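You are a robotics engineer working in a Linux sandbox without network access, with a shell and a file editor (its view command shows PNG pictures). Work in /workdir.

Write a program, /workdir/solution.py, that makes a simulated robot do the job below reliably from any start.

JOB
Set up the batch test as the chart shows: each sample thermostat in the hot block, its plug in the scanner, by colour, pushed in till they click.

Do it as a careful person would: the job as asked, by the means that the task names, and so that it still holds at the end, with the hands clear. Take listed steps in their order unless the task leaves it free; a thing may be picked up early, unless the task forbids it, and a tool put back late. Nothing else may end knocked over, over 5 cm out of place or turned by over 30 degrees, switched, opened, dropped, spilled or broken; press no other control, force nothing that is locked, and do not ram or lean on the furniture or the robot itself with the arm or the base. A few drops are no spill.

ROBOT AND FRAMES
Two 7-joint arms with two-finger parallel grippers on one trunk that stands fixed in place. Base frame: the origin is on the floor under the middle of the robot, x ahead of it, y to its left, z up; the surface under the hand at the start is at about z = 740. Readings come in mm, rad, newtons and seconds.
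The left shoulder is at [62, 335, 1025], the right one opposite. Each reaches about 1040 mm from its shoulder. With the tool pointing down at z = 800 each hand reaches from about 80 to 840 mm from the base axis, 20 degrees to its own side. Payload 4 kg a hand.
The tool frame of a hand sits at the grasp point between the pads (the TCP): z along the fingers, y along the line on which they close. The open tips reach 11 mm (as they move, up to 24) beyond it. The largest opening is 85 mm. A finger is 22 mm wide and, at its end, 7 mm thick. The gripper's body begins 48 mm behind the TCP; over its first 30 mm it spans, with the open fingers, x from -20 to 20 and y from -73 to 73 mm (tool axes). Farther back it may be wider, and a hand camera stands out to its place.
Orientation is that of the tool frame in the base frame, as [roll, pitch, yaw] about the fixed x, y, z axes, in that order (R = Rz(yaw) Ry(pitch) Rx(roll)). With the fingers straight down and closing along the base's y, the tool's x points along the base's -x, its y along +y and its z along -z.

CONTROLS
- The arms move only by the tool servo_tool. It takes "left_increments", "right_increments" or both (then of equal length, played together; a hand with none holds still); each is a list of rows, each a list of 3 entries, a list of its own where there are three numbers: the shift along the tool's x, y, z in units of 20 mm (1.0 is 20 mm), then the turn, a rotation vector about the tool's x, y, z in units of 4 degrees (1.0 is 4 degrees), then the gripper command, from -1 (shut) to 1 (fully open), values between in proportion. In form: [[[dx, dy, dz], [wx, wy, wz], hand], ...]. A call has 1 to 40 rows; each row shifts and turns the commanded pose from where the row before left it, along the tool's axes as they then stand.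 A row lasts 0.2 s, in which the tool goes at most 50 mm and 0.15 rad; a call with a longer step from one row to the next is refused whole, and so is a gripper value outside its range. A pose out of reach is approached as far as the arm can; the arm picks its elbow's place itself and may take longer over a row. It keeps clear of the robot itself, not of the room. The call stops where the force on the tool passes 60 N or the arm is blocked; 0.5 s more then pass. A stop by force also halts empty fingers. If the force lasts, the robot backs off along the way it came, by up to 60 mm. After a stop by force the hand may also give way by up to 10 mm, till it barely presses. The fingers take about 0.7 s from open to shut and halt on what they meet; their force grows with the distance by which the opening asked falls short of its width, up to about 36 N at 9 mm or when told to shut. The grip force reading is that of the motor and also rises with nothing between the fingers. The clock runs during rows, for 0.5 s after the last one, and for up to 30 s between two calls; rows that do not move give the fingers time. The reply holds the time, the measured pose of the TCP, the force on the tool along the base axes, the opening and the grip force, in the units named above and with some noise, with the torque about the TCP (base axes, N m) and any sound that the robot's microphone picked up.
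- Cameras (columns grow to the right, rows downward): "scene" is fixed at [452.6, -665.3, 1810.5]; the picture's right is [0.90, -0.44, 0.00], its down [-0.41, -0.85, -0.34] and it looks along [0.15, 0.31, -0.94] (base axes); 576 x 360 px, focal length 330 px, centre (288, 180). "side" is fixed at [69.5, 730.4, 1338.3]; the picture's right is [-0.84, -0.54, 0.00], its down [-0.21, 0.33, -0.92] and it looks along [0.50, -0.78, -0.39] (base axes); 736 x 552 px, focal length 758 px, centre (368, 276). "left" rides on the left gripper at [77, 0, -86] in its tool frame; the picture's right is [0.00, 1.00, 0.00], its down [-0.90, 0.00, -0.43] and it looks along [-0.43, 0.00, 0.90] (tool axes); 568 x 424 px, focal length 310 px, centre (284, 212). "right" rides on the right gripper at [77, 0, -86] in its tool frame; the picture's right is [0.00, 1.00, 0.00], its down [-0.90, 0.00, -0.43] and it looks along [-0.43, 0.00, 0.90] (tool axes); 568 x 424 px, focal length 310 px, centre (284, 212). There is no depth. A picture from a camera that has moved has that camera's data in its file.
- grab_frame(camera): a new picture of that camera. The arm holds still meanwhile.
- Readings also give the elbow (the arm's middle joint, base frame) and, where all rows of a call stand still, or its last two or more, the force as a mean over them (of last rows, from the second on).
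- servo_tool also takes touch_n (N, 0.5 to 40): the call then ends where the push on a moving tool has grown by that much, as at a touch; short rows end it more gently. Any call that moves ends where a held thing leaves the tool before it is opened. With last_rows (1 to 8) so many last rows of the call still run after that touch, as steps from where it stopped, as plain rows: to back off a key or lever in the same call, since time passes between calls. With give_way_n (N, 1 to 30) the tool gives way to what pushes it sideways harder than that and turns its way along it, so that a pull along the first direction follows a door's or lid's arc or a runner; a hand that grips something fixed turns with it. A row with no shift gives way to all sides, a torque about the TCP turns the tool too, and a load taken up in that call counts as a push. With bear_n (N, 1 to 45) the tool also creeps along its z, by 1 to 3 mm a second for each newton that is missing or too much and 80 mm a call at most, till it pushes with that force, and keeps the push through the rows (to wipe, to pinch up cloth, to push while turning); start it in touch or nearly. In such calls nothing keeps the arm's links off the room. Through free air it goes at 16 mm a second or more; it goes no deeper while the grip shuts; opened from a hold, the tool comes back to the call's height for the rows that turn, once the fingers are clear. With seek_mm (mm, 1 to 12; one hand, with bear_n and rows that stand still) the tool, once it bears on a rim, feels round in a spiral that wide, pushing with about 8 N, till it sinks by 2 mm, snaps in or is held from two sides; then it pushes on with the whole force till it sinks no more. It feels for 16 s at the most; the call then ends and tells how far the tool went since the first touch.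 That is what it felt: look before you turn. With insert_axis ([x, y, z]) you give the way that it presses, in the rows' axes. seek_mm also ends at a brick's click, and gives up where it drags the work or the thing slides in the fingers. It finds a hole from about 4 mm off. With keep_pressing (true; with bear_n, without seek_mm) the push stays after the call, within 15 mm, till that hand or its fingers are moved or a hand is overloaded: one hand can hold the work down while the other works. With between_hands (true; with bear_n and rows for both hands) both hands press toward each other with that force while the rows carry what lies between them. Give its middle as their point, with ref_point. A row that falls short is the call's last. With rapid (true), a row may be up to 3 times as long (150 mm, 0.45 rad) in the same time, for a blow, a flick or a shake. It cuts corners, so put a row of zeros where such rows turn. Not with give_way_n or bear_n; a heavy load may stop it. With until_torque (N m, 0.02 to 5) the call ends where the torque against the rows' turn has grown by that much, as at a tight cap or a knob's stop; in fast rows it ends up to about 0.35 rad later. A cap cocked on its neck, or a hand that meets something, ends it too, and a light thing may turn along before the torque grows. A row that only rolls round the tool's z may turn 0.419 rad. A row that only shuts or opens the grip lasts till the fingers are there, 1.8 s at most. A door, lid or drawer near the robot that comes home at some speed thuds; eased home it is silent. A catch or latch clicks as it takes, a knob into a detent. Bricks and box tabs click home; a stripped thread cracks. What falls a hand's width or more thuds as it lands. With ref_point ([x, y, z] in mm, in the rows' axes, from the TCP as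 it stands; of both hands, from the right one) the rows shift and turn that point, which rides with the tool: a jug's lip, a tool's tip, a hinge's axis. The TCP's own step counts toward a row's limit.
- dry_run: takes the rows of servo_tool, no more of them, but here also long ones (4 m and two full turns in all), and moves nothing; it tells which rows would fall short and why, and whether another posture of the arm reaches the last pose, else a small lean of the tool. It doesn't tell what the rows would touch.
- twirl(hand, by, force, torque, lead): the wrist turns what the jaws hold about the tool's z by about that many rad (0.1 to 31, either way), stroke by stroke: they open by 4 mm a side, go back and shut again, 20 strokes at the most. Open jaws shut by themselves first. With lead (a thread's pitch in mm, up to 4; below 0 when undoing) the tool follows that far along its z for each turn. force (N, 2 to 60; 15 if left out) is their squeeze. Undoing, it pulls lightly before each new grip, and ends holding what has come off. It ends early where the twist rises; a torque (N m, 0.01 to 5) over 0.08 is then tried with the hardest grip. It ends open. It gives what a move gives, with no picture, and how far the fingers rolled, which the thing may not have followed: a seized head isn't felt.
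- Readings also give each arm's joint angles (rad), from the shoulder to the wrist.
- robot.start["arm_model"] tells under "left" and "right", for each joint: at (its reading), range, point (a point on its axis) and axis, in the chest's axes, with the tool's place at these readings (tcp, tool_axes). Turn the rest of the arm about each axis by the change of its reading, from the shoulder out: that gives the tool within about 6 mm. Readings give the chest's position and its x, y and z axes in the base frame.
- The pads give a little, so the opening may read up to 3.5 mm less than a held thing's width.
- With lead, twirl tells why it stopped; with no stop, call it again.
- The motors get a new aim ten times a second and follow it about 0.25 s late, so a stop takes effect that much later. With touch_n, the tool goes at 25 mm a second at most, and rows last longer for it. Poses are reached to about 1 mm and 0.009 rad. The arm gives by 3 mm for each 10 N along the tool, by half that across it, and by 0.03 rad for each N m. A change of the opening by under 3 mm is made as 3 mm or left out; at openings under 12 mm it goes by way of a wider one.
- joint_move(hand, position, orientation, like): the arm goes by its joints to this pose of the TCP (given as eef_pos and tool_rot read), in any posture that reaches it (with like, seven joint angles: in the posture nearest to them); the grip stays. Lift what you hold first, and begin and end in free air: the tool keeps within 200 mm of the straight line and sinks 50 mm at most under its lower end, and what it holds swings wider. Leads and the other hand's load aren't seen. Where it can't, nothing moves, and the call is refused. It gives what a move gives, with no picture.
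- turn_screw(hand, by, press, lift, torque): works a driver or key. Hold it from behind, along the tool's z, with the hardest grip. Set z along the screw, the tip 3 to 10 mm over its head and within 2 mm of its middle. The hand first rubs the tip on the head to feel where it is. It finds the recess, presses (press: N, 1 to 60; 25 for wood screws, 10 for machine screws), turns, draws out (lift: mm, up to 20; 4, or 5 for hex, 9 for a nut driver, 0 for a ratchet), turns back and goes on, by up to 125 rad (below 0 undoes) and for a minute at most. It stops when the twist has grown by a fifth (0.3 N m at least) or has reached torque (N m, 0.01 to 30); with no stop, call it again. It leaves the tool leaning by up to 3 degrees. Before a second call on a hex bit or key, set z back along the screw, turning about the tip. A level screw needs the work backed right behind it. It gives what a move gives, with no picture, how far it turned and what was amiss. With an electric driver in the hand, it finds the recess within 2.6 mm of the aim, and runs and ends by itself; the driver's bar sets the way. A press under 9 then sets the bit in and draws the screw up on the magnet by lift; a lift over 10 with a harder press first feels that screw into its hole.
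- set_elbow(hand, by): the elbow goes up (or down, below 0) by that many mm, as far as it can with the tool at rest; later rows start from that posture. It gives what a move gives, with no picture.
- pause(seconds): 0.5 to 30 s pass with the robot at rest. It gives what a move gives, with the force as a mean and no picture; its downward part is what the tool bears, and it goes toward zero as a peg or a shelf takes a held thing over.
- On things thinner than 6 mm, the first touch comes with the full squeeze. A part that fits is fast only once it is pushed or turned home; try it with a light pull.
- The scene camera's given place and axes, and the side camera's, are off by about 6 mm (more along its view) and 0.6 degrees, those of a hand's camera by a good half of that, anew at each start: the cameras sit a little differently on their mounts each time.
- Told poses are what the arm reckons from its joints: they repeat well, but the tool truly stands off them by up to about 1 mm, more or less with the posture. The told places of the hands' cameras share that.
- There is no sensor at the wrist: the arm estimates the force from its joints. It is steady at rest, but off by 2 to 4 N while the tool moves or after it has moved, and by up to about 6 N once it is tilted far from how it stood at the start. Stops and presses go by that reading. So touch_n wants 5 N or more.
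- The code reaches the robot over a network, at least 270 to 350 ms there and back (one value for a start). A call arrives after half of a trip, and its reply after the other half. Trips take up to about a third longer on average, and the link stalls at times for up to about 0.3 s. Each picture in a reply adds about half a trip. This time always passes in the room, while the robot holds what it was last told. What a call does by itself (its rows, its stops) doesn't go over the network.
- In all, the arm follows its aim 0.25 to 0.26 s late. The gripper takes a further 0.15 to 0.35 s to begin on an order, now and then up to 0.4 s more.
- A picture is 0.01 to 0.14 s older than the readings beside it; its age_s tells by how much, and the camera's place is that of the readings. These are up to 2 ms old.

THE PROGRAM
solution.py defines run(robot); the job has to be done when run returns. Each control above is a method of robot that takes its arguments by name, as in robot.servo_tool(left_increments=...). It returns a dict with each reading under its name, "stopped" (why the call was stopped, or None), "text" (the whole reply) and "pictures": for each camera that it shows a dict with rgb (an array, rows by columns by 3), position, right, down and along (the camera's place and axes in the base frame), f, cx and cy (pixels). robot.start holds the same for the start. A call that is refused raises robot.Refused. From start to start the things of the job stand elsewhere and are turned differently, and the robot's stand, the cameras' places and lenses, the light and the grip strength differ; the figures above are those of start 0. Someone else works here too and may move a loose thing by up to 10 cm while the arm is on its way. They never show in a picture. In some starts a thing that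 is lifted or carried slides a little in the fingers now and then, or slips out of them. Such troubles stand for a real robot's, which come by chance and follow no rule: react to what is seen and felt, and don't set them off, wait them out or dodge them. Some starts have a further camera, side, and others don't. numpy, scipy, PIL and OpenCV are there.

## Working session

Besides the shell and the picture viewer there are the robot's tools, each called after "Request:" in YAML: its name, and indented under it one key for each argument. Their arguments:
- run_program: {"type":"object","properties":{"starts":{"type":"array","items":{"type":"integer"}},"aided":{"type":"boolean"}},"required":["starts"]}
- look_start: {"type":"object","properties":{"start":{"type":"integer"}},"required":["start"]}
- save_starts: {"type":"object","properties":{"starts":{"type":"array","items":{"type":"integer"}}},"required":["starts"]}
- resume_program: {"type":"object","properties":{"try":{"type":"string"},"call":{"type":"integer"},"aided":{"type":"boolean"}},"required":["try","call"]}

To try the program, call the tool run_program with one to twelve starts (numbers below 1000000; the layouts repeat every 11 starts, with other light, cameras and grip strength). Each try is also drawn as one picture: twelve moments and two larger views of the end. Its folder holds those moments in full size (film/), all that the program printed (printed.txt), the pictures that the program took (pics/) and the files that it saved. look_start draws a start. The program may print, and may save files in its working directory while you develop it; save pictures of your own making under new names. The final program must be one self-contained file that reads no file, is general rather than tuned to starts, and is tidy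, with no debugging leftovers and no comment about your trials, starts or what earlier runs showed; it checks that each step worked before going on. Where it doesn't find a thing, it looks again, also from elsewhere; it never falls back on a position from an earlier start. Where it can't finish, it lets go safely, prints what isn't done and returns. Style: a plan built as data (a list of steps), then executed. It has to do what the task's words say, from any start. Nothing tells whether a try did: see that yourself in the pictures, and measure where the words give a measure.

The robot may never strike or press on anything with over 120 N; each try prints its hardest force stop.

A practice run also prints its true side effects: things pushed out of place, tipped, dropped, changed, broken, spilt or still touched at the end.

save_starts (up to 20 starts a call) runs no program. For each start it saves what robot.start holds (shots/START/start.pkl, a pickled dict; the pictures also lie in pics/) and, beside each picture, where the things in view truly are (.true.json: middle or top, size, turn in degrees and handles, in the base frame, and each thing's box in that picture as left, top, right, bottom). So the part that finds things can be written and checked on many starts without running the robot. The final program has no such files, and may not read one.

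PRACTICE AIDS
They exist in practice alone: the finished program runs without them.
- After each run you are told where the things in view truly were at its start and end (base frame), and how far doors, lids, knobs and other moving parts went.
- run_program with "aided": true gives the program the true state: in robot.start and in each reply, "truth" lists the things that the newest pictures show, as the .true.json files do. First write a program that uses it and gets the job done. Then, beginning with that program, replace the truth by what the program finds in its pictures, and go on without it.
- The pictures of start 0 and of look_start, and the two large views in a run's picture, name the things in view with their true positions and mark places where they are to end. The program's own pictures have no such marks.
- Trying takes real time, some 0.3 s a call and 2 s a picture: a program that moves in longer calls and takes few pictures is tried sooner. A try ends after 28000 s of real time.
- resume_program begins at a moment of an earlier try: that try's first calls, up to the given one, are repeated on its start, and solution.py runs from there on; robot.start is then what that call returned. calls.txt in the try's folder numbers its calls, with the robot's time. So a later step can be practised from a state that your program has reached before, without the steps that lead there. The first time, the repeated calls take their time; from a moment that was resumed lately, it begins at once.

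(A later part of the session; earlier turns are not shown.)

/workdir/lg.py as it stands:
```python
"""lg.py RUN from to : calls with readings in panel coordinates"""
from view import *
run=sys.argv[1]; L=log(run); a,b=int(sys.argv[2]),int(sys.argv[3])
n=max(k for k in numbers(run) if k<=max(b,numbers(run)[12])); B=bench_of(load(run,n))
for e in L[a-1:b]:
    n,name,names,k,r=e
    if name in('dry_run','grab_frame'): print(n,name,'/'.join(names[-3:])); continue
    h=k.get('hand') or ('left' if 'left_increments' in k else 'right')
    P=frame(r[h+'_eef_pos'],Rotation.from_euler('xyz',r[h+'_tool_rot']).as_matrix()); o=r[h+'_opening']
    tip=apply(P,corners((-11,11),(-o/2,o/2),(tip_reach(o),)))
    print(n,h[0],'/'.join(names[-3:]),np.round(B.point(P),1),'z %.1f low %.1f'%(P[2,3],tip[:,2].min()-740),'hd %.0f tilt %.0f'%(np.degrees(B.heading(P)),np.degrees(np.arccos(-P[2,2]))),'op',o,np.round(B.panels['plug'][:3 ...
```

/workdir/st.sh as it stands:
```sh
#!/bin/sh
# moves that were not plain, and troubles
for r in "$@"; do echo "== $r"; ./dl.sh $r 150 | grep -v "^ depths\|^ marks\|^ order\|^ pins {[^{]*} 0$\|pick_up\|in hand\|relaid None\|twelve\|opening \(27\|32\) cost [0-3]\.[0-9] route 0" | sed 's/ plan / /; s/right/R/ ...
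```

Request:
run_program:
  starts: [44,45,46,47,48,49,50,51,52,53,54]

```text
start 44: the program ran to its end; ended at 799 s after 434 calls; force stops 0; side effects: none; picture: runs/029_start44/film.png
truly, at the start (base frame, mm): red test lead middle [530.0, 29.0, 741.0]; red sample thermostat middle [646.0, 3.0, 745.0], turned -113.0 degrees; red test plug middle [627.0, -36.0, 745.0], turned -113.0 degrees; orange test lead middle [686.0, -289.0, 742.0]; orange sample thermostat middle [691.0, -63.0, 745.0], turned -1.0 degrees; orange test plug middle [679.0, -515.0, 745.0], turned 178.0 degrees; yellow test lead middle [705.0, -2.0, 742.0]; yellow sample thermostat middle [819.0, 13.0, 745.0], turned -93.0 degrees; yellow test plug middle [815.0, -30.0, 745.0], turned -93.0 degrees; green test lead middle [597.0, -808.0, 742.0]; green sample thermostat middle [674.0, -718.0, 745.0], turned -51.0 degrees; green test plug middle [700.0, -754.0, 745.0], turned -52.0 degrees; blue test lead middle [584.0, -337.0, 742.0]; blue sample thermostat middle [569.0, -111.0, 745.0], turned 4.0 degrees; blue test plug middle [599.0, -562.0, 745.0], turned -176.0 degrees; white test lead middle [564.0, -648.0, 742.0]
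truly, at the end (base frame, mm): red test lead middle [659.0, -240.0, 765.0]; red sample thermostat middle [720.0, -90.0, 785.0], turned -90.0 degrees; red test plug middle [718.0, -380.0, 785.0], turned -90.0 degrees; orange test lead middle [661.0, -283.0, 753.0]; orange sample thermostat middle [720.0, -132.0, 785.0], turned -90.0 degrees; orange test plug middle [718.0, -418.0, 785.0], turned -90.0 degrees; yellow test lead middle [662.0, -324.0, 769.0]; yellow sample thermostat middle [720.0, -174.0, 785.0], turned -89.0 degrees; yellow test plug middle [718.0, -456.0, 785.0], turned -90.0 degrees; green test lead middle [637.0, -360.0, 760.0]; green sample thermostat middle [720.0, -216.0, 785.0], turned -90.0 degrees; green test plug middle [718.0, -494.0, 785.0], turned -90.0 degrees; blue test lead middle [633.0, -377.0, 754.0]; blue sample thermostat middle [720.0, -258.0, 785.0], turned -90.0 degrees; blue test plug middle [718.0, -532.0, 785.0], turned -90.0 degrees; white test lead middle [643.0, -437.0, 758.0]
All twelve ends are plugged in.

start 45: the program ran to its end; ended at 912 s after 473 calls; force stops 0; side effects: none; picture: runs/029_start45/film.png
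truly, at the start (base frame, mm): red test lead middle [515.0, 223.0, 740.0]; red sample thermostat middle [633.0, 240.0, 745.0], turned -92.0 degrees; red test plug middle [629.0, 197.0, 745.0], turned -92.0 degrees; orange test lead middle [688.0, -82.0, 742.0]; orange sample thermostat middle [681.0, 144.0, 745.0], turned 2.0 degrees; orange test plug middle [694.0, -307.0, 745.0], turned -178.0 degrees; yellow test lead middle [559.0, 350.0, 742.0]; yellow sample thermostat middle [673.0, 361.0, 745.0], turned -95.0 degrees; yellow test plug middle [667.0, 317.0, 745.0], turned -95.0 degrees; green test lead middle [646.0, -565.0, 742.0]; green sample thermostat middle [723.0, -475.0, 745.0], turned -51.0 degrees; green test plug middle [749.0, -510.0, 745.0], turned -51.0 degrees; blue test lead middle [591.0, -74.0, 742.0]; blue sample thermostat middle [625.0, 150.0, 745.0], turned -9.0 degrees; blue test plug middle [556.0, -297.0, 745.0], turned 171.0 degrees; white test lead middle [665.0, -428.0, 742.0]
truly, at the end (base frame, mm): red test lead middle [644.0, 15.0, 757.0]; red sample thermostat middle [720.0, 160.0, 785.0], turned -90.0 degrees; red test plug middle [718.0, -130.0, 785.0], turned -90.0 degrees; orange test lead middle [676.0, -35.0, 755.0]; orange sample thermostat middle [720.0, 118.0, 785.0], turned -90.0 degrees; orange test plug middle [717.0, -168.0, 785.0], turned 26.0 degrees; yellow test lead middle [660.0, -68.0, 765.0]; yellow sample thermostat middle [720.0, 76.0, 785.0], turned -90.0 degrees; yellow test plug middle [717.0, -206.0, 786.0], turned -90.0 degrees; green test lead middle [663.0, -101.0, 762.0]; green sample thermostat middle [720.0, 34.0, 785.0], turned -90.0 degrees; green test plug middle [718.0, -244.0,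 785.0], turned -90.0 degrees; blue test lead middle [637.0, -125.0, 753.0]; blue sample thermostat middle [720.0, -8.0, 785.0], turned -90.0 degrees; blue test plug middle [718.0, -282.0, 785.0], turned -90.0 degrees; white test lead middle [663.0, -184.0, 761.0]
All twelve ends are plugged in.

start 46: the program ran to its end; ended at 723 s after 391 calls; force stops 0; side effects: none; picture: runs/029_start46/film.png
truly, at the start (base frame, mm): red test lead middle [589.0, -193.0, 742.0]; red sample thermostat middle [686.0, -262.0, 745.0], turned -136.0 degrees; red test plug middle [652.0, -291.0, 745.0], turned -136.0 degrees; orange test lead middle [402.0, -517.0, 742.0]; orange sample thermostat middle [582.0, -381.0, 745.0], turned -53.0 degrees; orange test plug middle [221.0, -653.0, 745.0], turned 127.0 degrees; yellow test lead middle [700.0, -199.0, 742.0]; yellow sample thermostat middle [762.0, -285.0, 745.0], turned -139.0 degrees; yellow test plug middle [727.0, -312.0, 745.0], turned -139.0 degrees; green test lead middle [47.0, -772.0, 742.0]; green sample thermostat middle [166.0, -774.0, 745.0], turned -101.0 degrees; green test plug middle [155.0, -816.0, 745.0], turned -102.0 degrees; blue test lead middle [387.0, -401.0, 742.0]; blue sample thermostat middle [520.0, -218.0, 745.0], turned -36.0 degrees; blue test plug middle [254.0, -583.0, 745.0], turned 144.0 degrees; white test lead middle [247.0, -796.0, 742.0]
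truly, at the end (base frame, mm): red test lead middle [518.0, -428.0, 765.0]; red sample thermostat middle [658.0, -361.0, 785.0], turned -134.0 degrees; red test plug middle [451.0, -564.0, 785.0], turned -135.0 degrees; orange test lead middle [485.0, -470.0, 754.0]; orange sample thermostat middle [628.0, -390.0, 785.0], turned -135.0 degrees; orange test plug middle [424.0, -591.0, 785.0], turned -135.0 degrees; yellow test lead middle [466.0, -490.0, 766.0]; yellow sample thermostat middle [598.0, -420.0, 785.0], turned -135.0 degrees; yellow test plug middle [397.0, -618.0, 785.0], turned -135.0 degrees; green test lead middle [436.0, -509.0, 769.0]; green sample thermostat middle [569.0, -449.0, 785.0], turned -135.0 degrees; green test plug middle [370.0, -645.0, 785.0], turned -135.0 degrees; blue test lead middle [396.0, -504.0, 753.0]; blue sample thermostat middle [539.0, -479.0, 785.0], turned -134.0 degrees; blue test plug middle [343.0, -671.0, 785.0], turned -135.0 degrees; white test lead middle [380.0, -571.0, 764.0]
All twelve ends are plugged in.

start 47: the program ran to its end; ended at 1000 s after 524 calls; force stops 0; side effects: none; picture: runs/029_start47/film.png
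truly, at the start (base frame, mm): red test lead middle [802.0, -247.0, 742.0]; red sample thermostat middle [892.0, -329.0, 745.0], turned -153.0 degrees; red test plug middle [852.0, -347.0, 745.0], turned -153.0 degrees; orange test lead middle [491.0, -441.0, 742.0]; orange sample thermostat middle [648.0, -279.0, 745.0], turned -44.0 degrees; orange test plug middle [333.0, -603.0, 745.0], turned 136.0 degrees; yellow test lead middle [765.0, -139.0, 742.0]; yellow sample thermostat middle [843.0, -223.0, 745.0], turned -148.0 degrees; yellow test plug middle [805.0, -245.0, 745.0], turned -148.0 degrees; green test lead middle [208.0, -795.0, 742.0]; green sample thermostat middle [321.0, -832.0, 745.0], turned -118.0 degrees; green test plug middle [298.0, -869.0, 745.0], turned -118.0 degrees; blue test lead middle [435.0, -386.0, 742.0]; blue sample thermostat middle [610.0, -242.0, 745.0], turned -50.0 degrees; blue test plug middle [261.0, -529.0, 745.0], turned 129.0 degrees; white test lead middle [287.0, -652.0, 742.0]
truly, at the end (base frame, mm): red test lead middle [576.0, -343.0, 754.0]; red sample thermostat middle [728.0, -289.0, 785.0], turned -136.0 degrees; red test plug middle [522.0, -493.0, 785.0], turned -135.0 degrees; orange test lead middle [555.0, -397.0, 754.0]; orange sample thermostat middle [699.0, -319.0, 785.0], turned -135.0 degrees; orange test plug middle [495.0, -520.0, 785.0], turned -135.0 degrees; yellow test lead middle [519.0, -396.0, 759.0]; yellow sample thermostat middle [669.0, -349.0, 785.0], turned -135.0 degrees; yellow test plug middle [468.0, -547.0, 785.0], turned -135.0 degrees; green test lead middle [499.0, -432.0, 765.0]; green sample thermostat middle [639.0, -379.0, 785.0], turned -135.0 degrees; green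 test plug middle [441.0, -574.0, 785.0], turned -135.0 degrees; blue test lead middle [457.0, -434.0, 752.0]; blue sample thermostat middle [610.0, -409.0, 785.0], turned -135.0 degrees; blue test plug middle [414.0, -601.0, 785.0], turned -135.0 degrees; white test lead middle [451.0, -496.0, 763.0]
plug_in red plug: carrying it: stopped in row 4 (right hand): the force on the tool changed by as much as was 
All twelve ends are plugged in.

start 48: the program ran to its end; ended at 1131 s after 613 calls; force stops 1, the hardest at 66 N; side effects: none; picture: runs/029_start48/film.png
truly, at the start (base frame, mm): red test lead middle [732.0, 305.0, 742.0]; red sample thermostat middle [830.0, 346.0, 745.0], turned -58.0 degrees; red test plug middle [852.0, 308.0, 745.0], turned -58.0 degrees; orange test lead middle [645.0, 6.0, 742.0]; orange sample thermostat middle [634.0, 228.0, 745.0], turned 0.0 degrees; orange test plug middle [660.0, -217.0, 745.0], turned -177.0 degrees; yellow test lead middle [624.0, 479.0, 742.0]; yellow sample thermostat middle [739.0, 477.0, 745.0], turned -102.0 degrees; yellow test plug middle [728.0, 435.0, 745.0], turned -102.0 degrees; green test lead middle [595.0, -422.0, 742.0]; green sample thermostat middle [706.0, -382.0, 745.0], turned -81.0 degrees; green test plug middle [711.0, -425.0, 745.0], turned -81.0 degrees; blue test lead middle [639.0, 7.0, 742.0]; blue sample thermostat middle [684.0, 229.0, 745.0], turned -12.0 degrees; blue test plug middle [591.0, -213.0, 745.0], turned 168.0 degrees; white test lead middle [663.0, -303.0, 742.0]
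truly, at the end (base frame, mm): red test lead middle [671.0, 115.0, 765.0]; red sample thermostat middle [720.0, 260.0, 785.0], turned -90.0 degrees; red test plug middle [718.0, -30.0, 785.0], turned -90.0 degrees; orange test lead middle [653.0, 56.0, 759.0]; orange sample thermostat middle [720.0, 217.0, 785.0], turned -90.0 degrees; orange test plug middle [718.0, -68.0, 785.0], turned -90.0 degrees; yellow test lead middle [661.0, 33.0, 763.0]; yellow sample thermostat middle [720.0, 175.0, 785.0], turned -90.0 degrees; yellow test plug middle [718.0, -106.0, 785.0], turned -90.0 degrees; green test lead middle [664.0, -2.0, 760.0]; green sample thermostat middle [720.0, 134.0, 785.0], turned -90.0 degrees; green test plug middle [718.0, -144.0, 785.0], turned -90.0 degrees; blue test lead middle [659.0, -13.0, 754.0]; blue sample thermostat middle [720.0, 92.0, 785.0], turned -90.0 degrees; blue test plug middle [718.0, -182.0, 785.0], turned -90.0 degrees; white test lead middle [665.0, -83.0, 760.0]
All twelve ends are plugged in.

start 49: the program ran to its end; ended at 887 s after 475 calls; force stops 0; side effects: none; picture: runs/029_start49/film.png
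truly, at the start (base frame, mm): red test lead middle [539.0, -195.0, 740.0]; red sample thermostat middle [643.0, -251.0, 746.0], turned -129.0 degrees; red test plug middle [615.0, -284.0, 745.0], turned -129.0 degrees; orange test lead middle [403.0, -466.0, 742.0]; orange sample thermostat middle [560.0, -304.0, 745.0], turned -44.0 degrees; orange test plug middle [246.0, -629.0, 745.0], turned 136.0 degrees; yellow test lead middle [723.0, -300.0, 742.0]; yellow sample thermostat middle [828.0, -347.0, 745.0], turned -125.0 degrees; yellow test plug middle [801.0, -382.0, 745.0], turned -125.0 degrees; green test lead middle [229.0, -821.0, 742.0]; green sample thermostat middle [318.0, -899.0, 745.0], turned -142.0 degrees; green test plug middle [282.0, -924.0, 745.0], turned -142.0 degrees; blue test lead middle [360.0, -446.0, 742.0]; blue sample thermostat middle [507.0, -273.0, 745.0], turned -40.0 degrees; blue test plug middle [214.0, -618.0, 745.0], turned 140.0 degrees; white test lead middle [185.0, -646.0, 742.0]
truly, at the end (base frame, mm): red test lead middle [498.0, -409.0, 758.0]; red sample thermostat middle [658.0, -361.0, 785.0], turned -135.0 degrees; red test plug middle [451.0, -564.0, 785.0], turned -135.0 degrees; orange test lead middle [463.0, -458.0, 755.0]; orange sample thermostat middle [628.0, -390.0, 785.0], turned -135.0 degrees; orange test plug middle [424.0, -591.0, 785.0], turned -135.0 degrees; yellow test lead middle [454.0, -479.0, 770.0]; yellow sample thermostat middle [598.0, -420.0, 785.0], turned -135.0 degrees; yellow test plug middle [397.0, -618.0, 785.0], turned -135.0 degrees; green test lead middle [430.0, -508.0, 771.0]; green sample thermostat middle [569.0, -450.0, 785.0], turned -135.0 degrees; green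 test plug middle [370.0, -645.0, 785.0], turned -135.0 degrees; blue test lead middle [385.0, -505.0, 753.0]; blue sample thermostat middle [539.0, -479.0, 785.0], turned -135.0 degrees; blue test plug middle [343.0, -671.0, 785.0], turned -135.0 degrees; white test lead middle [354.0, -557.0, 761.0]
All twelve ends are plugged in.

start 50: the program ran to its end; ended at 836 s after 438 calls; force stops 0; side effects: none; picture: runs/029_start50/film.png
truly, at the start (base frame, mm): red test lead middle [714.0, 287.0, 742.0]; red sample thermostat middle [808.0, 359.0, 745.0], turned -64.0 degrees; red test plug middle [826.0, 319.0, 745.0], turned -64.0 degrees; orange test lead middle [627.0, -80.0, 742.0]; orange sample thermostat middle [618.0, 146.0, 745.0], turned 2.0 degrees; orange test plug middle [636.0, -305.0, 745.0], turned -178.0 degrees; yellow test lead middle [642.0, 267.0, 742.0]; yellow sample thermostat middle [725.0, 347.0, 745.0], turned -57.0 degrees; yellow test plug middle [747.0, 309.0, 745.0], turned -57.0 degrees; green test lead middle [672.0, -429.0, 742.0]; green sample thermostat middle [787.0, -408.0, 745.0], turned -125.0 degrees; green test plug middle [760.0, -443.0, 745.0], turned -125.0 degrees; blue test lead middle [556.0, -74.0, 742.0]; blue sample thermostat middle [569.0, 152.0, 745.0], turned -3.0 degrees; blue test plug middle [544.0, -299.0, 745.0], turned 177.0 degrees; white test lead middle [624.0, -359.0, 742.0]
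truly, at the end (base frame, mm): red test lead middle [671.0, 65.0, 767.0]; red sample thermostat middle [720.0, 210.0, 785.0], turned -89.0 degrees; red test plug middle [717.0, -80.0, 785.0], turned -90.0 degrees; orange test lead middle [673.0, 12.0, 754.0]; orange sample thermostat middle [720.0, 168.0, 785.0], turned -90.0 degrees; orange test plug middle [718.0, -118.0, 785.0], turned -90.0 degrees; yellow test lead middle [671.0, -19.0, 760.0]; yellow sample thermostat middle [720.0, 125.0, 785.0], turned -90.0 degrees; yellow test plug middle [717.0, -156.0, 785.0], turned -90.0 degrees; green test lead middle [658.0, -56.0, 763.0]; green sample thermostat middle [720.0, 84.0, 785.0], turned -90.0 degrees; green test plug middle [718.0, -194.0, 785.0], turned -90.0 degrees; blue test lead middle [628.0, -87.0, 753.0]; blue sample thermostat middle [720.0, 42.0, 785.0], turned -90.0 degrees; blue test plug middle [718.0, -232.0, 785.0], turned -90.0 degrees; white test lead middle [666.0, -132.0, 762.0]
All twelve ends are plugged in.

start 51: the program ran to its end; ended at 1013 s after 572 calls; force stops 4, the hardest at 84 N; side effects: none; picture: runs/029_start51/film.png
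truly, at the start (base frame, mm): red test lead middle [583.0, 283.0, 749.0]; red sample thermostat middle [672.0, 304.0, 745.0], turned -76.0 degrees; red test plug middle [681.0, 260.0, 745.0], turned -76.0 degrees; orange test lead middle [609.0, -53.0, 742.0]; orange sample thermostat middle [610.0, 173.0, 745.0], turned 0.0 degrees; orange test plug middle [607.0, -278.0, 745.0], turned 180.0 degrees; yellow test lead middle [500.0, 254.0, 737.0]; yellow sample thermostat middle [608.0, 292.0, 745.0], turned -81.0 degrees; yellow test plug middle [612.0, 248.0, 745.0], turned -81.0 degrees; green test lead middle [769.0, -346.0, 742.0]; green sample thermostat middle [883.0, -378.0, 745.0], turned -116.0 degrees; green test plug middle [862.0, -416.0, 745.0], turned -116.0 degrees; blue test lead middle [540.0, -69.0, 742.0]; blue sample thermostat middle [555.0, 156.0, 745.0], turned -4.0 degrees; blue test plug middle [524.0, -295.0, 745.0], turned 176.0 degrees; white test lead middle [663.0, -458.0, 742.0]
truly, at the end (base frame, mm): red test lead middle [650.0, 64.0, 760.0]; red sample thermostat middle [720.0, 210.0, 785.0], turned -90.0 degrees; red test plug middle [716.0, -80.0, 785.0], turned -91.0 degrees; orange test lead middle [670.0, 22.0, 754.0]; orange sample thermostat middle [720.0, 168.0, 785.0], turned -90.0 degrees; orange test plug middle [718.0, -118.0, 785.0], turned -90.0 degrees; yellow test lead middle [659.0, -17.0, 762.0]; yellow sample thermostat middle [720.0, 126.0, 785.0], turned -90.0 degrees; yellow test plug middle [718.0, -156.0, 785.0], turned -90.0 degrees; green test lead middle [665.0, -61.0, 762.0]; green sample thermostat middle [720.0, 84.0, 785.0], turned -90.0 degrees; green test plug middle [718.0, -194.0,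 785.0], turned -90.0 degrees; blue test lead middle [628.0, -88.0, 753.0]; blue sample thermostat middle [720.0, 42.0, 785.0], turned -90.0 degrees; blue test plug middle [718.0, -232.0, 785.0], turned -90.0 degrees; white test lead middle [657.0, -132.0, 764.0]
plug_in yellow plug: the left arm stopped (left hand): the force on the tool passed its limit at 72 N (the rea
plug_in yellow plug: the fingers met something on the way down
plug_in yellow plug: the fingers met something on the way down
INSPECT red thermostat None
INSPECT red plug -2.0
plug_in red thermostat: it did not stay in its socket
INSPECT red plug -2.0
All twelve ends are plugged in.

start 52: the program ran to its end; ended at 877 s after 472 calls; force stops 0; side effects: none; picture: runs/029_start52/film.png
truly, at the start (base frame, mm): red test lead middle [741.0, -212.0, 742.0]; red sample thermostat middle [842.0, -258.0, 745.0], turned -110.0 degrees; red test plug middle [825.0, -298.0, 745.0], turned -110.0 degrees; orange test lead middle [484.0, -419.0, 742.0]; orange sample thermostat middle [652.0, -271.0, 745.0], turned -46.0 degrees; orange test plug middle [330.0, -584.0, 745.0], turned 132.0 degrees; yellow test lead middle [946.0, -138.0, 742.0]; yellow sample thermostat middle [982.0, -247.0, 745.0], turned -172.0 degrees; yellow test plug middle [939.0, -251.0, 745.0], turned -172.0 degrees; green test lead middle [160.0, -622.0, 742.0]; green sample thermostat middle [258.0, -689.0, 745.0], turned -135.0 degrees; green test plug middle [226.0, -718.0, 745.0], turned -135.0 degrees; blue test lead middle [533.0, -371.0, 742.0]; blue sample thermostat middle [659.0, -185.0, 745.0], turned -35.0 degrees; blue test plug middle [408.0, -557.0, 745.0], turned 146.0 degrees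; white test lead middle [275.0, -582.0, 742.0]
truly, at the end (base frame, mm): red test lead middle [580.0, -362.0, 761.0]; red sample thermostat middle [728.0, -290.0, 785.0], turned -135.0 degrees; red test plug middle [522.0, -493.0, 785.0], turned -135.0 degrees; orange test lead middle [539.0, -393.0, 756.0]; orange sample thermostat middle [699.0, -319.0, 785.0], turned -135.0 degrees; orange test plug middle [495.0, -520.0, 785.0], turned -135.0 degrees; yellow test lead middle [525.0, -405.0, 766.0]; yellow sample thermostat middle [669.0, -349.0, 785.0], turned -134.0 degrees; yellow test plug middle [468.0, -547.0, 785.0], turned -134.0 degrees; green test lead middle [508.0, -439.0, 772.0]; green sample thermostat middle [639.0, -379.0, 785.0], turned -135.0 degrees; green test plug middle [441.0, -574.0, 785.0], turned -135.0 degrees; blue test lead middle [469.0, -432.0, 753.0]; blue sample thermostat middle [610.0, -408.0, 785.0], turned -135.0 degrees; blue test plug middle [414.0, -601.0, 785.0], turned -135.0 degrees; white test lead middle [448.0, -495.0, 766.0]
All twelve ends are plugged in.

start 53: the program ran to its end; ended at 838 s after 455 calls; force stops 0; side effects: none; picture: runs/029_start53/film.png
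truly, at the start (base frame, mm): red test lead middle [665.0, 351.0, 742.0]; red sample thermostat middle [783.0, 366.0, 745.0], turned -93.0 degrees; red test plug middle [778.0, 322.0, 745.0], turned -93.0 degrees; orange test lead middle [653.0, 62.0, 742.0]; orange sample thermostat middle [654.0, 288.0, 745.0], turned 0.0 degrees; orange test plug middle [651.0, -164.0, 745.0], turned 180.0 degrees; yellow test lead middle [578.0, 397.0, 742.0]; yellow sample thermostat middle [659.0, 479.0, 745.0], turned -56.0 degrees; yellow test plug middle [682.0, 441.0, 745.0], turned -56.0 degrees; green test lead middle [536.0, -381.0, 742.0]; green sample thermostat middle [655.0, -382.0, 745.0], turned -100.0 degrees; green test plug middle [643.0, -425.0, 745.0], turned -99.0 degrees; blue test lead middle [578.0, 14.0, 742.0]; blue sample thermostat middle [573.0, 240.0, 745.0], turned 1.0 degrees; blue test plug middle [582.0, -211.0, 745.0], turned -179.0 degrees; white test lead middle [526.0, -338.0, 742.0]
truly, at the end (base frame, mm): red test lead middle [660.0, 105.0, 766.0]; red sample thermostat middle [720.0, 260.0, 785.0], turned -90.0 degrees; red test plug middle [718.0, -30.0, 785.0], turned -90.0 degrees; orange test lead middle [635.0, 68.0, 753.0]; orange sample thermostat middle [720.0, 218.0, 785.0], turned -90.0 degrees; orange test plug middle [718.0, -68.0, 785.0], turned -90.0 degrees; yellow test lead middle [659.0, 33.0, 767.0]; yellow sample thermostat middle [720.0, 176.0, 785.0], turned -89.0 degrees; yellow test plug middle [717.0, -106.0, 785.0], turned -90.0 degrees; green test lead middle [658.0, -1.0, 763.0]; green sample thermostat middle [720.0, 134.0, 785.0], turned -90.0 degrees; green test plug middle [718.0, -144.0, 785.0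], turned -90.0 degrees; blue test lead middle [633.0, -28.0, 754.0]; blue sample thermostat middle [720.0, 92.0, 785.0], turned -90.0 degrees; blue test plug middle [717.0, -182.0, 785.0], turned -90.0 degrees; white test lead middle [641.0, -88.0, 758.0]
plug_in green thermostat: it is nowhere to be seen
plug_in green thermostat: it is nowhere to be seen
plug_in green thermostat: it is nowhere to be seen
All twelve ends are plugged in.

start 54: the program ran to its end; ended at 854 s after 444 calls; force stops 0; side effects: none; picture: runs/029_start54/film.png
truly, at the start (base frame, mm): red test lead middle [757.0, 309.0, 742.0]; red sample thermostat middle [875.0, 324.0, 745.0], turned -93.0 degrees; red test plug middle [870.0, 280.0, 745.0], turned -94.0 degrees; orange test lead middle [618.0, -9.0, 742.0]; orange sample thermostat middle [611.0, 217.0, 745.0], turned 2.0 degrees; orange test plug middle [626.0, -235.0, 745.0], turned -178.0 degrees; yellow test lead middle [605.0, 427.0, 742.0]; yellow sample thermostat middle [720.0, 425.0, 745.0], turned -102.0 degrees; yellow test plug middle [709.0, 383.0, 745.0], turned -102.0 degrees; green test lead middle [570.0, -379.0, 742.0]; green sample thermostat middle [679.0, -425.0, 745.0], turned -124.0 degrees; green test plug middle [653.0, -461.0, 745.0], turned -124.0 degrees; blue test lead middle [593.0, -85.0, 742.0]; blue sample thermostat middle [577.0, 141.0, 745.0], turned 4.0 degrees; blue test plug middle [609.0, -310.0, 745.0], turned -176.0 degrees; white test lead middle [666.0, -309.0, 742.0]
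truly, at the end (base frame, mm): red test lead middle [667.0, 66.0, 766.0]; red sample thermostat middle [720.0, 209.0, 785.0], turned -90.0 degrees; red test plug middle [718.0, -80.0, 785.0], turned -90.0 degrees; orange test lead middle [642.0, 12.0, 753.0]; orange sample thermostat middle [720.0, 168.0, 785.0], turned -90.0 degrees; orange test plug middle [718.0, -118.0, 785.0], turned -90.0 degrees; yellow test lead middle [660.0, -17.0, 764.0]; yellow sample thermostat middle [720.0, 126.0, 785.0], turned -90.0 degrees; yellow test plug middle [718.0, -156.0, 785.0], turned -90.0 degrees; green test lead middle [665.0, -53.0, 763.0]; green sample thermostat middle [720.0, 84.0, 785.0], turned -90.0 degrees; green test plug middle [718.0, -194.0, 785.0], turned -90.0 degrees; blue test lead middle [629.0, -86.0, 753.0]; blue sample thermostat middle [720.0, 42.0, 785.0], turned -90.0 degrees; blue test plug middle [717.0, -232.0, 785.0], turned -90.0 degrees; white test lead middle [671.0, -137.0, 766.0]
All twelve ends are plugged in.
```

```bash
cd /workdir && ./st.sh 029_start51 029_start48 029_start53 2>&1 | cut -c1-200; cat dl.sh
```

```text
== 029_start51
 pins {yt: set(), yp: {'red'}} 0
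 pins {rt: {'yellow'}, rp: {'yellow'}} 0
 pins {yt: set(), yp: {'red'}} 1
 pins {yp: {'red'}} 1
 pins {rt: set(), rp: set()} 1
 pins {rp: set()} 1
 rp L home (-39+157j) hd 14 tilt 20 op 21 cost 10.5 route 0.05
 rp L home (-38+157j) hd 14 tilt 15 op 27 cost 8.5 route 0.03
 .272 dry_run line_up L hand would fall short: row 5, 6, 7 (row 5: joint 7 at its end (1 is at the shoulder); short by 45.0 mm and 0.017 rad; anoth
plug_in red plug: the L arm stopped (left hand): the force on the tool passed its limit at 84 N (the readings are from after the stop)
 .277 dry_run line_up L hand would fall short: row 5, 6, 7 (row 5: joint 7 at its end (1 is at the shoulder); short by 42.0 mm and 0.017 rad; anoth
 pins {yp: set()} 2
 yp L home (-76+73j) hd 36 tilt 25 op 21 cost 4.5 route 0.00
 yp L home (-76+73j) hd 36 tilt 25 op 27 cost 6.8 route 0.00
 .319 servo_tool L plug_in/perform/home/carry/move 529.2 [623.7, 140.6, 824.8] 13.7 [0.3, 2.1, -0.6] stopped in row 3 (left hand): the force o
 .321 servo_tool L plug_in/perform/home/put_down/move 535.3 [592.9, 164.8, 776.4] 13.7 [1.3, 1.4, 0.3] stopped in row 11 (left hand): the forc
 .325 servo_tool L plug_in/perform/home/look_at/picture_of/picture_from/travel/fly/move 541.6 [589.3, 180.5, 864.8] 62.4 [13.7, 1.5, -8.9] sto
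plug_in yellow plug: the L arm stopped (left hand): the force on the tool passed its limit at 72 N (the readings are from after the stop)
 .329 servo_tool L plug_in/line_up/search/look_at/picture_of/picture_from/travel/fly/move 546.6 [591.6, 190.0, 869.8] 82.3 [25.7, 1.2, -19.2] stopp
      2 plug_in yellow plug: the fingers met something on the way down
 gt R slide (133-472j) hd -0 tilt 30 op 0 cost 3.8 route 0.32 [158.-487.j]
INSPECT red thermostat None
INSPECT red plug -2.0
plug_in red thermostat: it did not stay in its socket
 rt L home (-143+68j) hd 44 tilt 20 op 32 cost 1.5 route 1.94
INSPECT red plug -2.0
== 029_start48
 bt R home (-35+76j) hd 57 tilt 35 op 47 cost 8.5 route 0.25
 .107 dry_run line_up R hand would fall short: row 2, 3, 4, 5 (row 2: joint 7 at its end (1 is at the shoulder); short by 45.0 mm and 0.244 rad; a
 .123 servo_tool R plug_in/perform/home/insert/seek 201.1 [692.9, 91.9, 813.8] 17.9 [-0.1, 0.1, -1.7] stopped in row 3 (right hand): it sank 
 .158 servo_tool R plug_in/push_from_behind/press/move 246.0 [674.1, 93.5, 788.7] 4.4 [-0.8, -2.4, -1.5] stopped in row 7 (right hand): the held t
 op R shift (-64-379j) hd 2 tilt 12 op 50 cost 0.5 route 0.43 [-102.-377.j]
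 rp L slide (133+155j) hd -45 tilt 45 op 0 cost 5.8 route 1.30 [173.+224.j]
 rp L slide (162+191j) hd 90 tilt 30 op 0 cost 4.6 route 0.90 [210.+219.j]
 rp L draw (-49+151j) hd 56 tilt 25 op 24 cost 1.5 route 2.99 [-175.+351.j]
 wt R draw (-59-438j) hd 0 tilt 10 op 24 cost 0.4 route 0.74 [-175.-438.j]
 gt R slide (-13-534j) hd -45 tilt 0 op 0 cost 0.9 route 0.32 [-18.-503.j]
 gt R home (-14-535j) hd 9 tilt 20 op 32 cost 0.0 route 1.01
== 029_start53
 rp L draw (-57+175j) hd -0 tilt 10 op 24 cost 0.4 route 0.88 [-175.+125.j]
 rp L home (-48+156j) hd 13 tilt 15 op 27 cost 6.2 route 0.00
      3 plug_in green thermostat: it is nowhere to be seen
 gp R home (-79-580j) hd -11 tilt 20 op 27 cost 0.0 route 10.43
#!/bin/sh
# compact log
grep -v '^   push\| picture \|^ order Step(action=.plug_in\|snap$\|dry_run fly\|joint_move\|^ calibration' runs/$1/dev.txt | sed "s/('\([a-z]\)[a-z]*', '\([tp]\)[a-z]*')/\1\2/g; s/Step(action=//; s/arguments=//; s/; the commanded pose is now the measured one//; s/  */ /g" | cut -c1-${2:-170}
```

View /workdir/runs/029_start51/film.png

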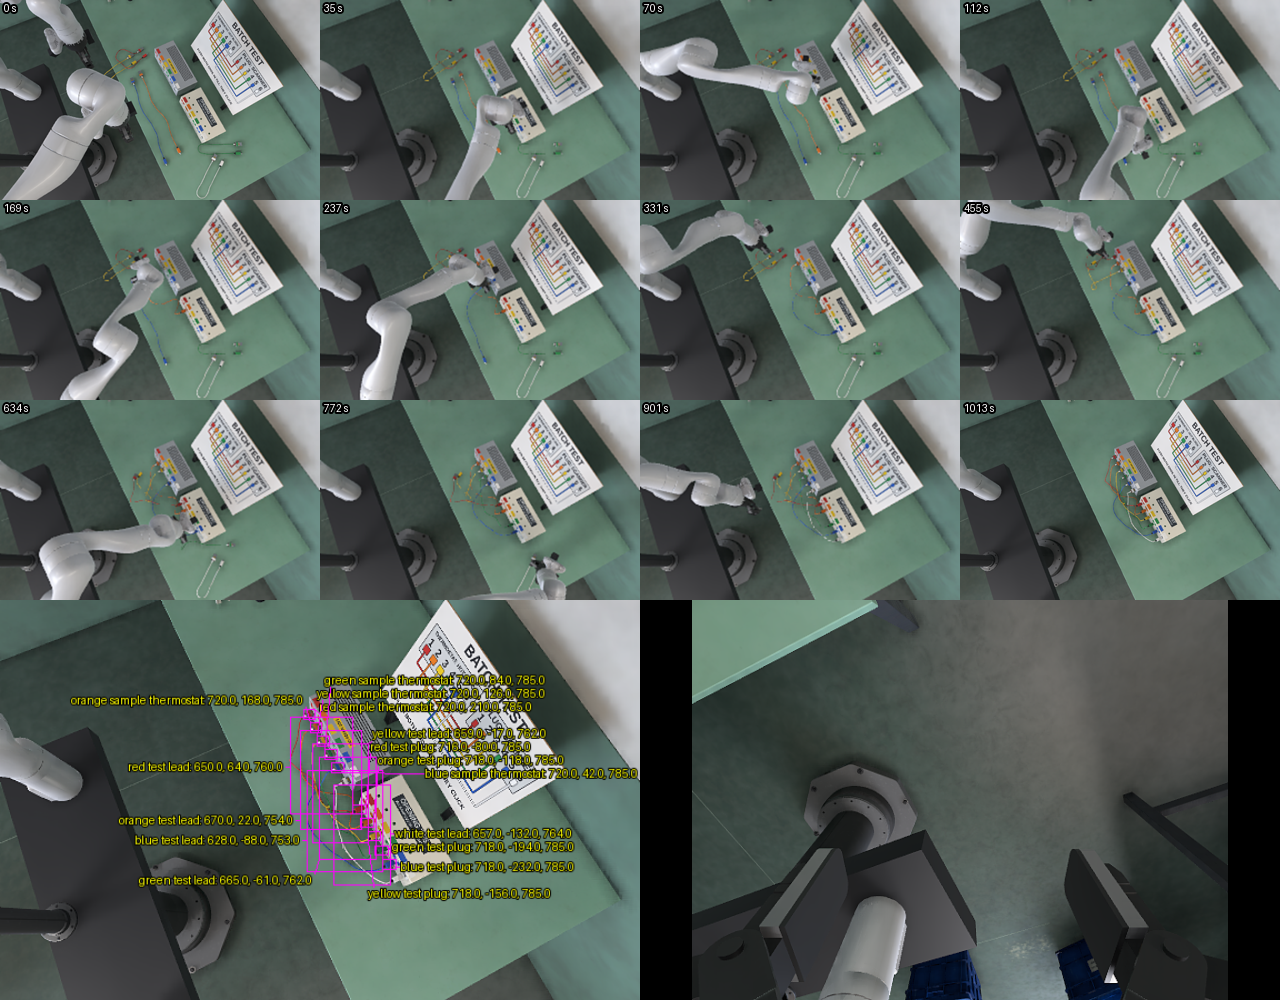

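```bash
cd /workdir && python lg.py 029_start51 262 345 | cut -c1-230
```

```text
262 grab_frame picture_of/picture_from/picture
263 dry_run travel/fly/can_follow
264 l travel/fly/move (-197.4+202.3j) z 832.5 low 78.2 hd -0 tilt 20 op 85.1 [0.2 0.6 0.6]  
265 grab_frame picture_of/picture_from/picture
266 dry_run travel/fly/can_follow
267 l travel/fly/move (-59.4+151j) z 852.7 low 98.3 hd 14 tilt 20 op 85.1 [-1.7 -0.8 -0.2]  
268 grab_frame confirm/picture_from/picture
269 dry_run travel/fly/can_follow
270 l travel/fly/move (-56.4+150.7j) z 855.9 low 102.3 hd 14 tilt 15 op 85.1 [-2.4 -0.8  0. ]  
271 grab_frame confirm/picture_from/picture
272 dry_run plug_in/line_up/can_follow
273 l plug_in/line_up/swing_to (-11+87.3j) z 834.4 low 76.7 hd 4 tilt 30 op 85.7 [-4.2  2.7  2.6] stopped (left hand): the force on the tool passed its limit  
274 dry_run travel/fly/can_follow
275 l travel/fly/move (-55.8+152.7j) z 854.1 low 100.3 hd 12 tilt 15 op 85.1 [-0.8  0.8 -0.7]  
276 grab_frame confirm/picture_from/picture
277 dry_run plug_in/line_up/can_follow
278 l plug_in/line_up/swing_to (-57.3+151.9j) z 855.2 low 101.5 hd 13 tilt 15 op 85.1 [-0.1  1.9 -0.4]  
279 dry_run plug_in/line_up/can_follow
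280 l shut_on/set_opening/move (-57.4+151.9j) z 855.5 low 89.5 hd 13 tilt 15 op 27.7 [-0.3  1.8 -0.4]  
281 l shut_on/come_down/move (-57.8+151.4j) z 786.5 low 20.6 hd 13 tilt 15 op 27.7 [-0.5  1.8  1.2]  
282 l shut_on/come_down/move (-56.7+152.9j) z 771.0 low 5.0 hd 13 tilt 15 op 27.7 [-0.1  0.6  0. ]  
283 l shut_on/set_opening/move (-56.6+152.7j) z 770.9 low 4.4 hd 13 tilt 15 op 13.2 [-0.1  0.7 -0.3]  
284 l take_home/carry/move (-57.3+152.5j) z 828.3 low 61.8 hd 13 tilt 15 op 13.2 [-1.5  1.1 -2.9]  
285 l take_home/carry/move (-68.5-184.9j) z 827.1 low 60.6 hd 0 tilt 15 op 12.9 [-2.3  2.6  0.2]  
286 grab_frame take_home/carry/picture
287 l take_home/insert/move (-36-185.1j) z 810.1 low 43.6 hd 0 tilt 15 op 12.9 [-2.   2.8  0.8]  
288 l take_home/insert/move (-30.9-185.1j) z 811.0 low 44.5 hd -0 tilt 15 op 12.9 [-1.7  2.3  0.8]  
289 l take_home/insert/move (-27.5-184.9j) z 810.4 low 43.9 hd 0 tilt 15 op 12.9 [-5.4  1.8 -0.5]  
290 l insert/press/move (-25.7-184.7j) z 810.7 low 44.2 hd 0 tilt 15 op 12.9 [-8.3  3.7  0.1]  
291 l insert/press/move (-24.7-184.8j) z 810.9 low 44.4 hd 0 tilt 15 op 12.9 [-11.6   5.2   1.9]  
292 l insert/press/move (-21.7-184.7j) z 810.7 low 44.2 hd 0 tilt 15 op 12.9 [-9.5  3.9  1.5]  snap
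293 l insert/press/move (-20.4-184.7j) z 810.9 low 44.4 hd 0 tilt 15 op 12.9 [-12.8   3.7   2.9]  
294 l insert/press/move (-20.5-184.6j) z 810.8 low 44.3 hd 0 tilt 15 op 12.9 [ 1.5 -0.3 -1.1]  
295 l let_go/set_opening/move (-21.7-185.1j) z 810.6 low 44.4 hd 0 tilt 15 op 22.7 [ 0.6  0.7 -1. ]  
296 l take_home/let_go/move (-25.5-184.3j) z 884.3 low 118.1 hd 0 tilt 15 op 22.7 [ 0.3  0.1 -2.1]  
297 dry_run travel/fly/can_follow
298 l travel/fly/move (-81.2-185.4j) z 864.4 low 109.2 hd -0 tilt 30 op 85.1 [-1.5  1.7 -0.3]  
299 grab_frame picture_of/picture_from/picture
300 dry_run travel/fly/can_follow
301 l travel/fly/move (-233.8+112j) z 832.5 low 78.2 hd 0 tilt 20 op 85.1 [-0.5  1.6 -2.6]  
302 grab_frame picture_of/picture_from/picture
303 dry_run travel/fly/can_follow
304 l travel/fly/move (-108.3+23.3j) z 870.2 low 115.0 hd -0 tilt 30 op 85.1 [-2.1 -0.  -1. ]  
305 grab_frame picture_of/picture_from/picture
306 dry_run travel/fly/can_follow
307 l travel/fly/move (-95.4+59.2j) z 852.2 low 97.4 hd 36 tilt 25 op 85.1 [-1.5 -0.3  0. ]  
308 grab_frame confirm/picture_from/picture
309 dry_run travel/fly/can_follow
310 l travel/fly/move (-95.2+59.5j) z 852.5 low 97.7 hd 36 tilt 25 op 85.1 [-2.   0.4  0.6]  
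311 grab_frame confirm/picture_from/picture
312 dry_run plug_in/line_up/can_follow
313 dry_run plug_in/line_up/can_follow
314 l shut_on/set_opening/move (-95.2+59.3j) z 852.5 low 86.1 hd 36 tilt 25 op 26.9 [-2.   0.9  0.5]  
315 l shut_on/come_down/move (-95.6+59.4j) z 783.0 low 16.6 hd 35 tilt 25 op 26.9 [-0.5  0.3 -1.1]  
316 l shut_on/come_down/move (-94.5+59.1j) z 768.3 low 1.9 hd 36 tilt 25 op 26.9 [ 0.7  2.  -0.7]  
317 l shut_on/set_opening/move (-94.7+59.1j) z 768.9 low 2.0 hd 36 tilt 25 op 12.9 [-0.7  1.7 -0.8]  
318 l take_home/carry/move (-94.5+59.2j) z 826.1 low 59.2 hd 36 tilt 25 op 13.2 [-0.9  3.2 -2.9]  
319 l take_home/carry/move (-101.4+35.7j) z 824.8 low 57.9 hd 37 tilt 26 op 13.7 [ 0.3  2.1 -0.6] stopped in row 3 (left hand): the force on the tool changed  
320 l take_home/put_down/move (-135.3+60.5j) z 825.9 low 59.0 hd 36 tilt 25 op 13.7 [ 8.3 -0.9  0.5]  
321 l take_home/put_down/move (-132.3+59.9j) z 776.4 low 9.4 hd 37 tilt 26 op 13.7 [1.3 1.4 0.3] stopped in row 11 (left hand): the force on the tool changed 
322 l let_go/set_opening/move (-133.6+60.4j) z 775.8 low 9.3 hd 36 tilt 26 op 27.2 [ 1.2  1.  -0.5]  
323 l take_home/let_go/move (-135.9+60.7j) z 846.8 low 80.3 hd 37 tilt 26 op 27.2 [10.3  6.6 -6.5]  
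324 dry_run travel/fly/can_follow
325 l travel/fly/move (-135.9+75.6j) z 864.8 low 102.5 hd 19 tilt 25 op 62.4 [13.7  1.5 -8.9] stopped in row 4 (left hand): the force on the tool passed i 
326 l travel/fly/move (-131+83.7j) z 880.6 low 122.6 hd 20 tilt 26 op 82.3 [ 23.5   5.7 -25.4]  
327 l travel/fly/swing_to (-134.4+84.9j) z 873.3 low 114.1 hd 15 tilt 25 op 83.2 [ 21.5   2.  -19.1] stopped (left hand): the force on the tool passed its limit  
328 dry_run travel/fly/can_follow
329 l travel/fly/move (-133.6+85.1j) z 869.8 low 111.2 hd 9 tilt 24 op 82.3 [ 25.7   1.3 -19.2] stopped in row 3 (left hand): the force on the tool passed i 
330 l travel/fly/move (-130.9+85.7j) z 884.8 low 125.8 hd 9 tilt 25 op 82.3 [ 34.   -1.3 -29.9]  
331 l travel/fly/swing_to (-166.6+55.8j) z 888.9 low 134.6 hd 0 tilt 21 op 85.1 [ 10.  -12.6  -8.1]  pop
332 l travel/fly/move (-169.3+61.6j) z 882.6 low 128.2 hd 0 tilt 20 op 85.1 [ 12.5 -19.5  -7.2]  
333 grab_frame picture_of/picture_from/picture
334 dry_run travel/fly/can_follow
335 l travel/fly/move (-133.3+67.6j) z 853.2 low 98.2 hd 31 tilt 24 op 85.1 [-0.8  1.2 -0.4]  
336 grab_frame confirm/picture_from/picture
337 dry_run plug_in/line_up/can_follow
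338 dry_run plug_in/line_up/can_follow
339 l shut_on/set_opening/move (-133.3+67.6j) z 853.8 low 87.3 hd 31 tilt 24 op 26.9 [-0.5  2.2 -1.4]  
340 l shut_on/come_down/move (-127.7+57.4j) z 783.2 low 16.8 hd 32 tilt 25 op 26.9 [-1.1  1.8  1.2]  
341 l shut_on/come_down/move (-127+58.1j) z 773.8 low 7.4 hd 32 tilt 25 op 26.9 [-2.2  1.6  0.1] stopped in row 4 (left hand): the force on the tool changed  
342 l let_go/set_opening/move (-127.2+58j) z 773.8 low 8.0 hd 32 tilt 25 op 34.7 [-2.6  1.2 -0.7]  
343 l take_home/let_go/move (-133.7+54j) z 846.9 low 81.1 hd 32 tilt 25 op 34.7 [-1.4  3.1 -1.4]  
344 dry_run travel/fly/can_follow
345 l travel/fly/move (-186.8+57.5j) z 911.9 low 157.6 hd -0 tilt 20 op 85.1 [-2.4  0.9  0. ]  
```

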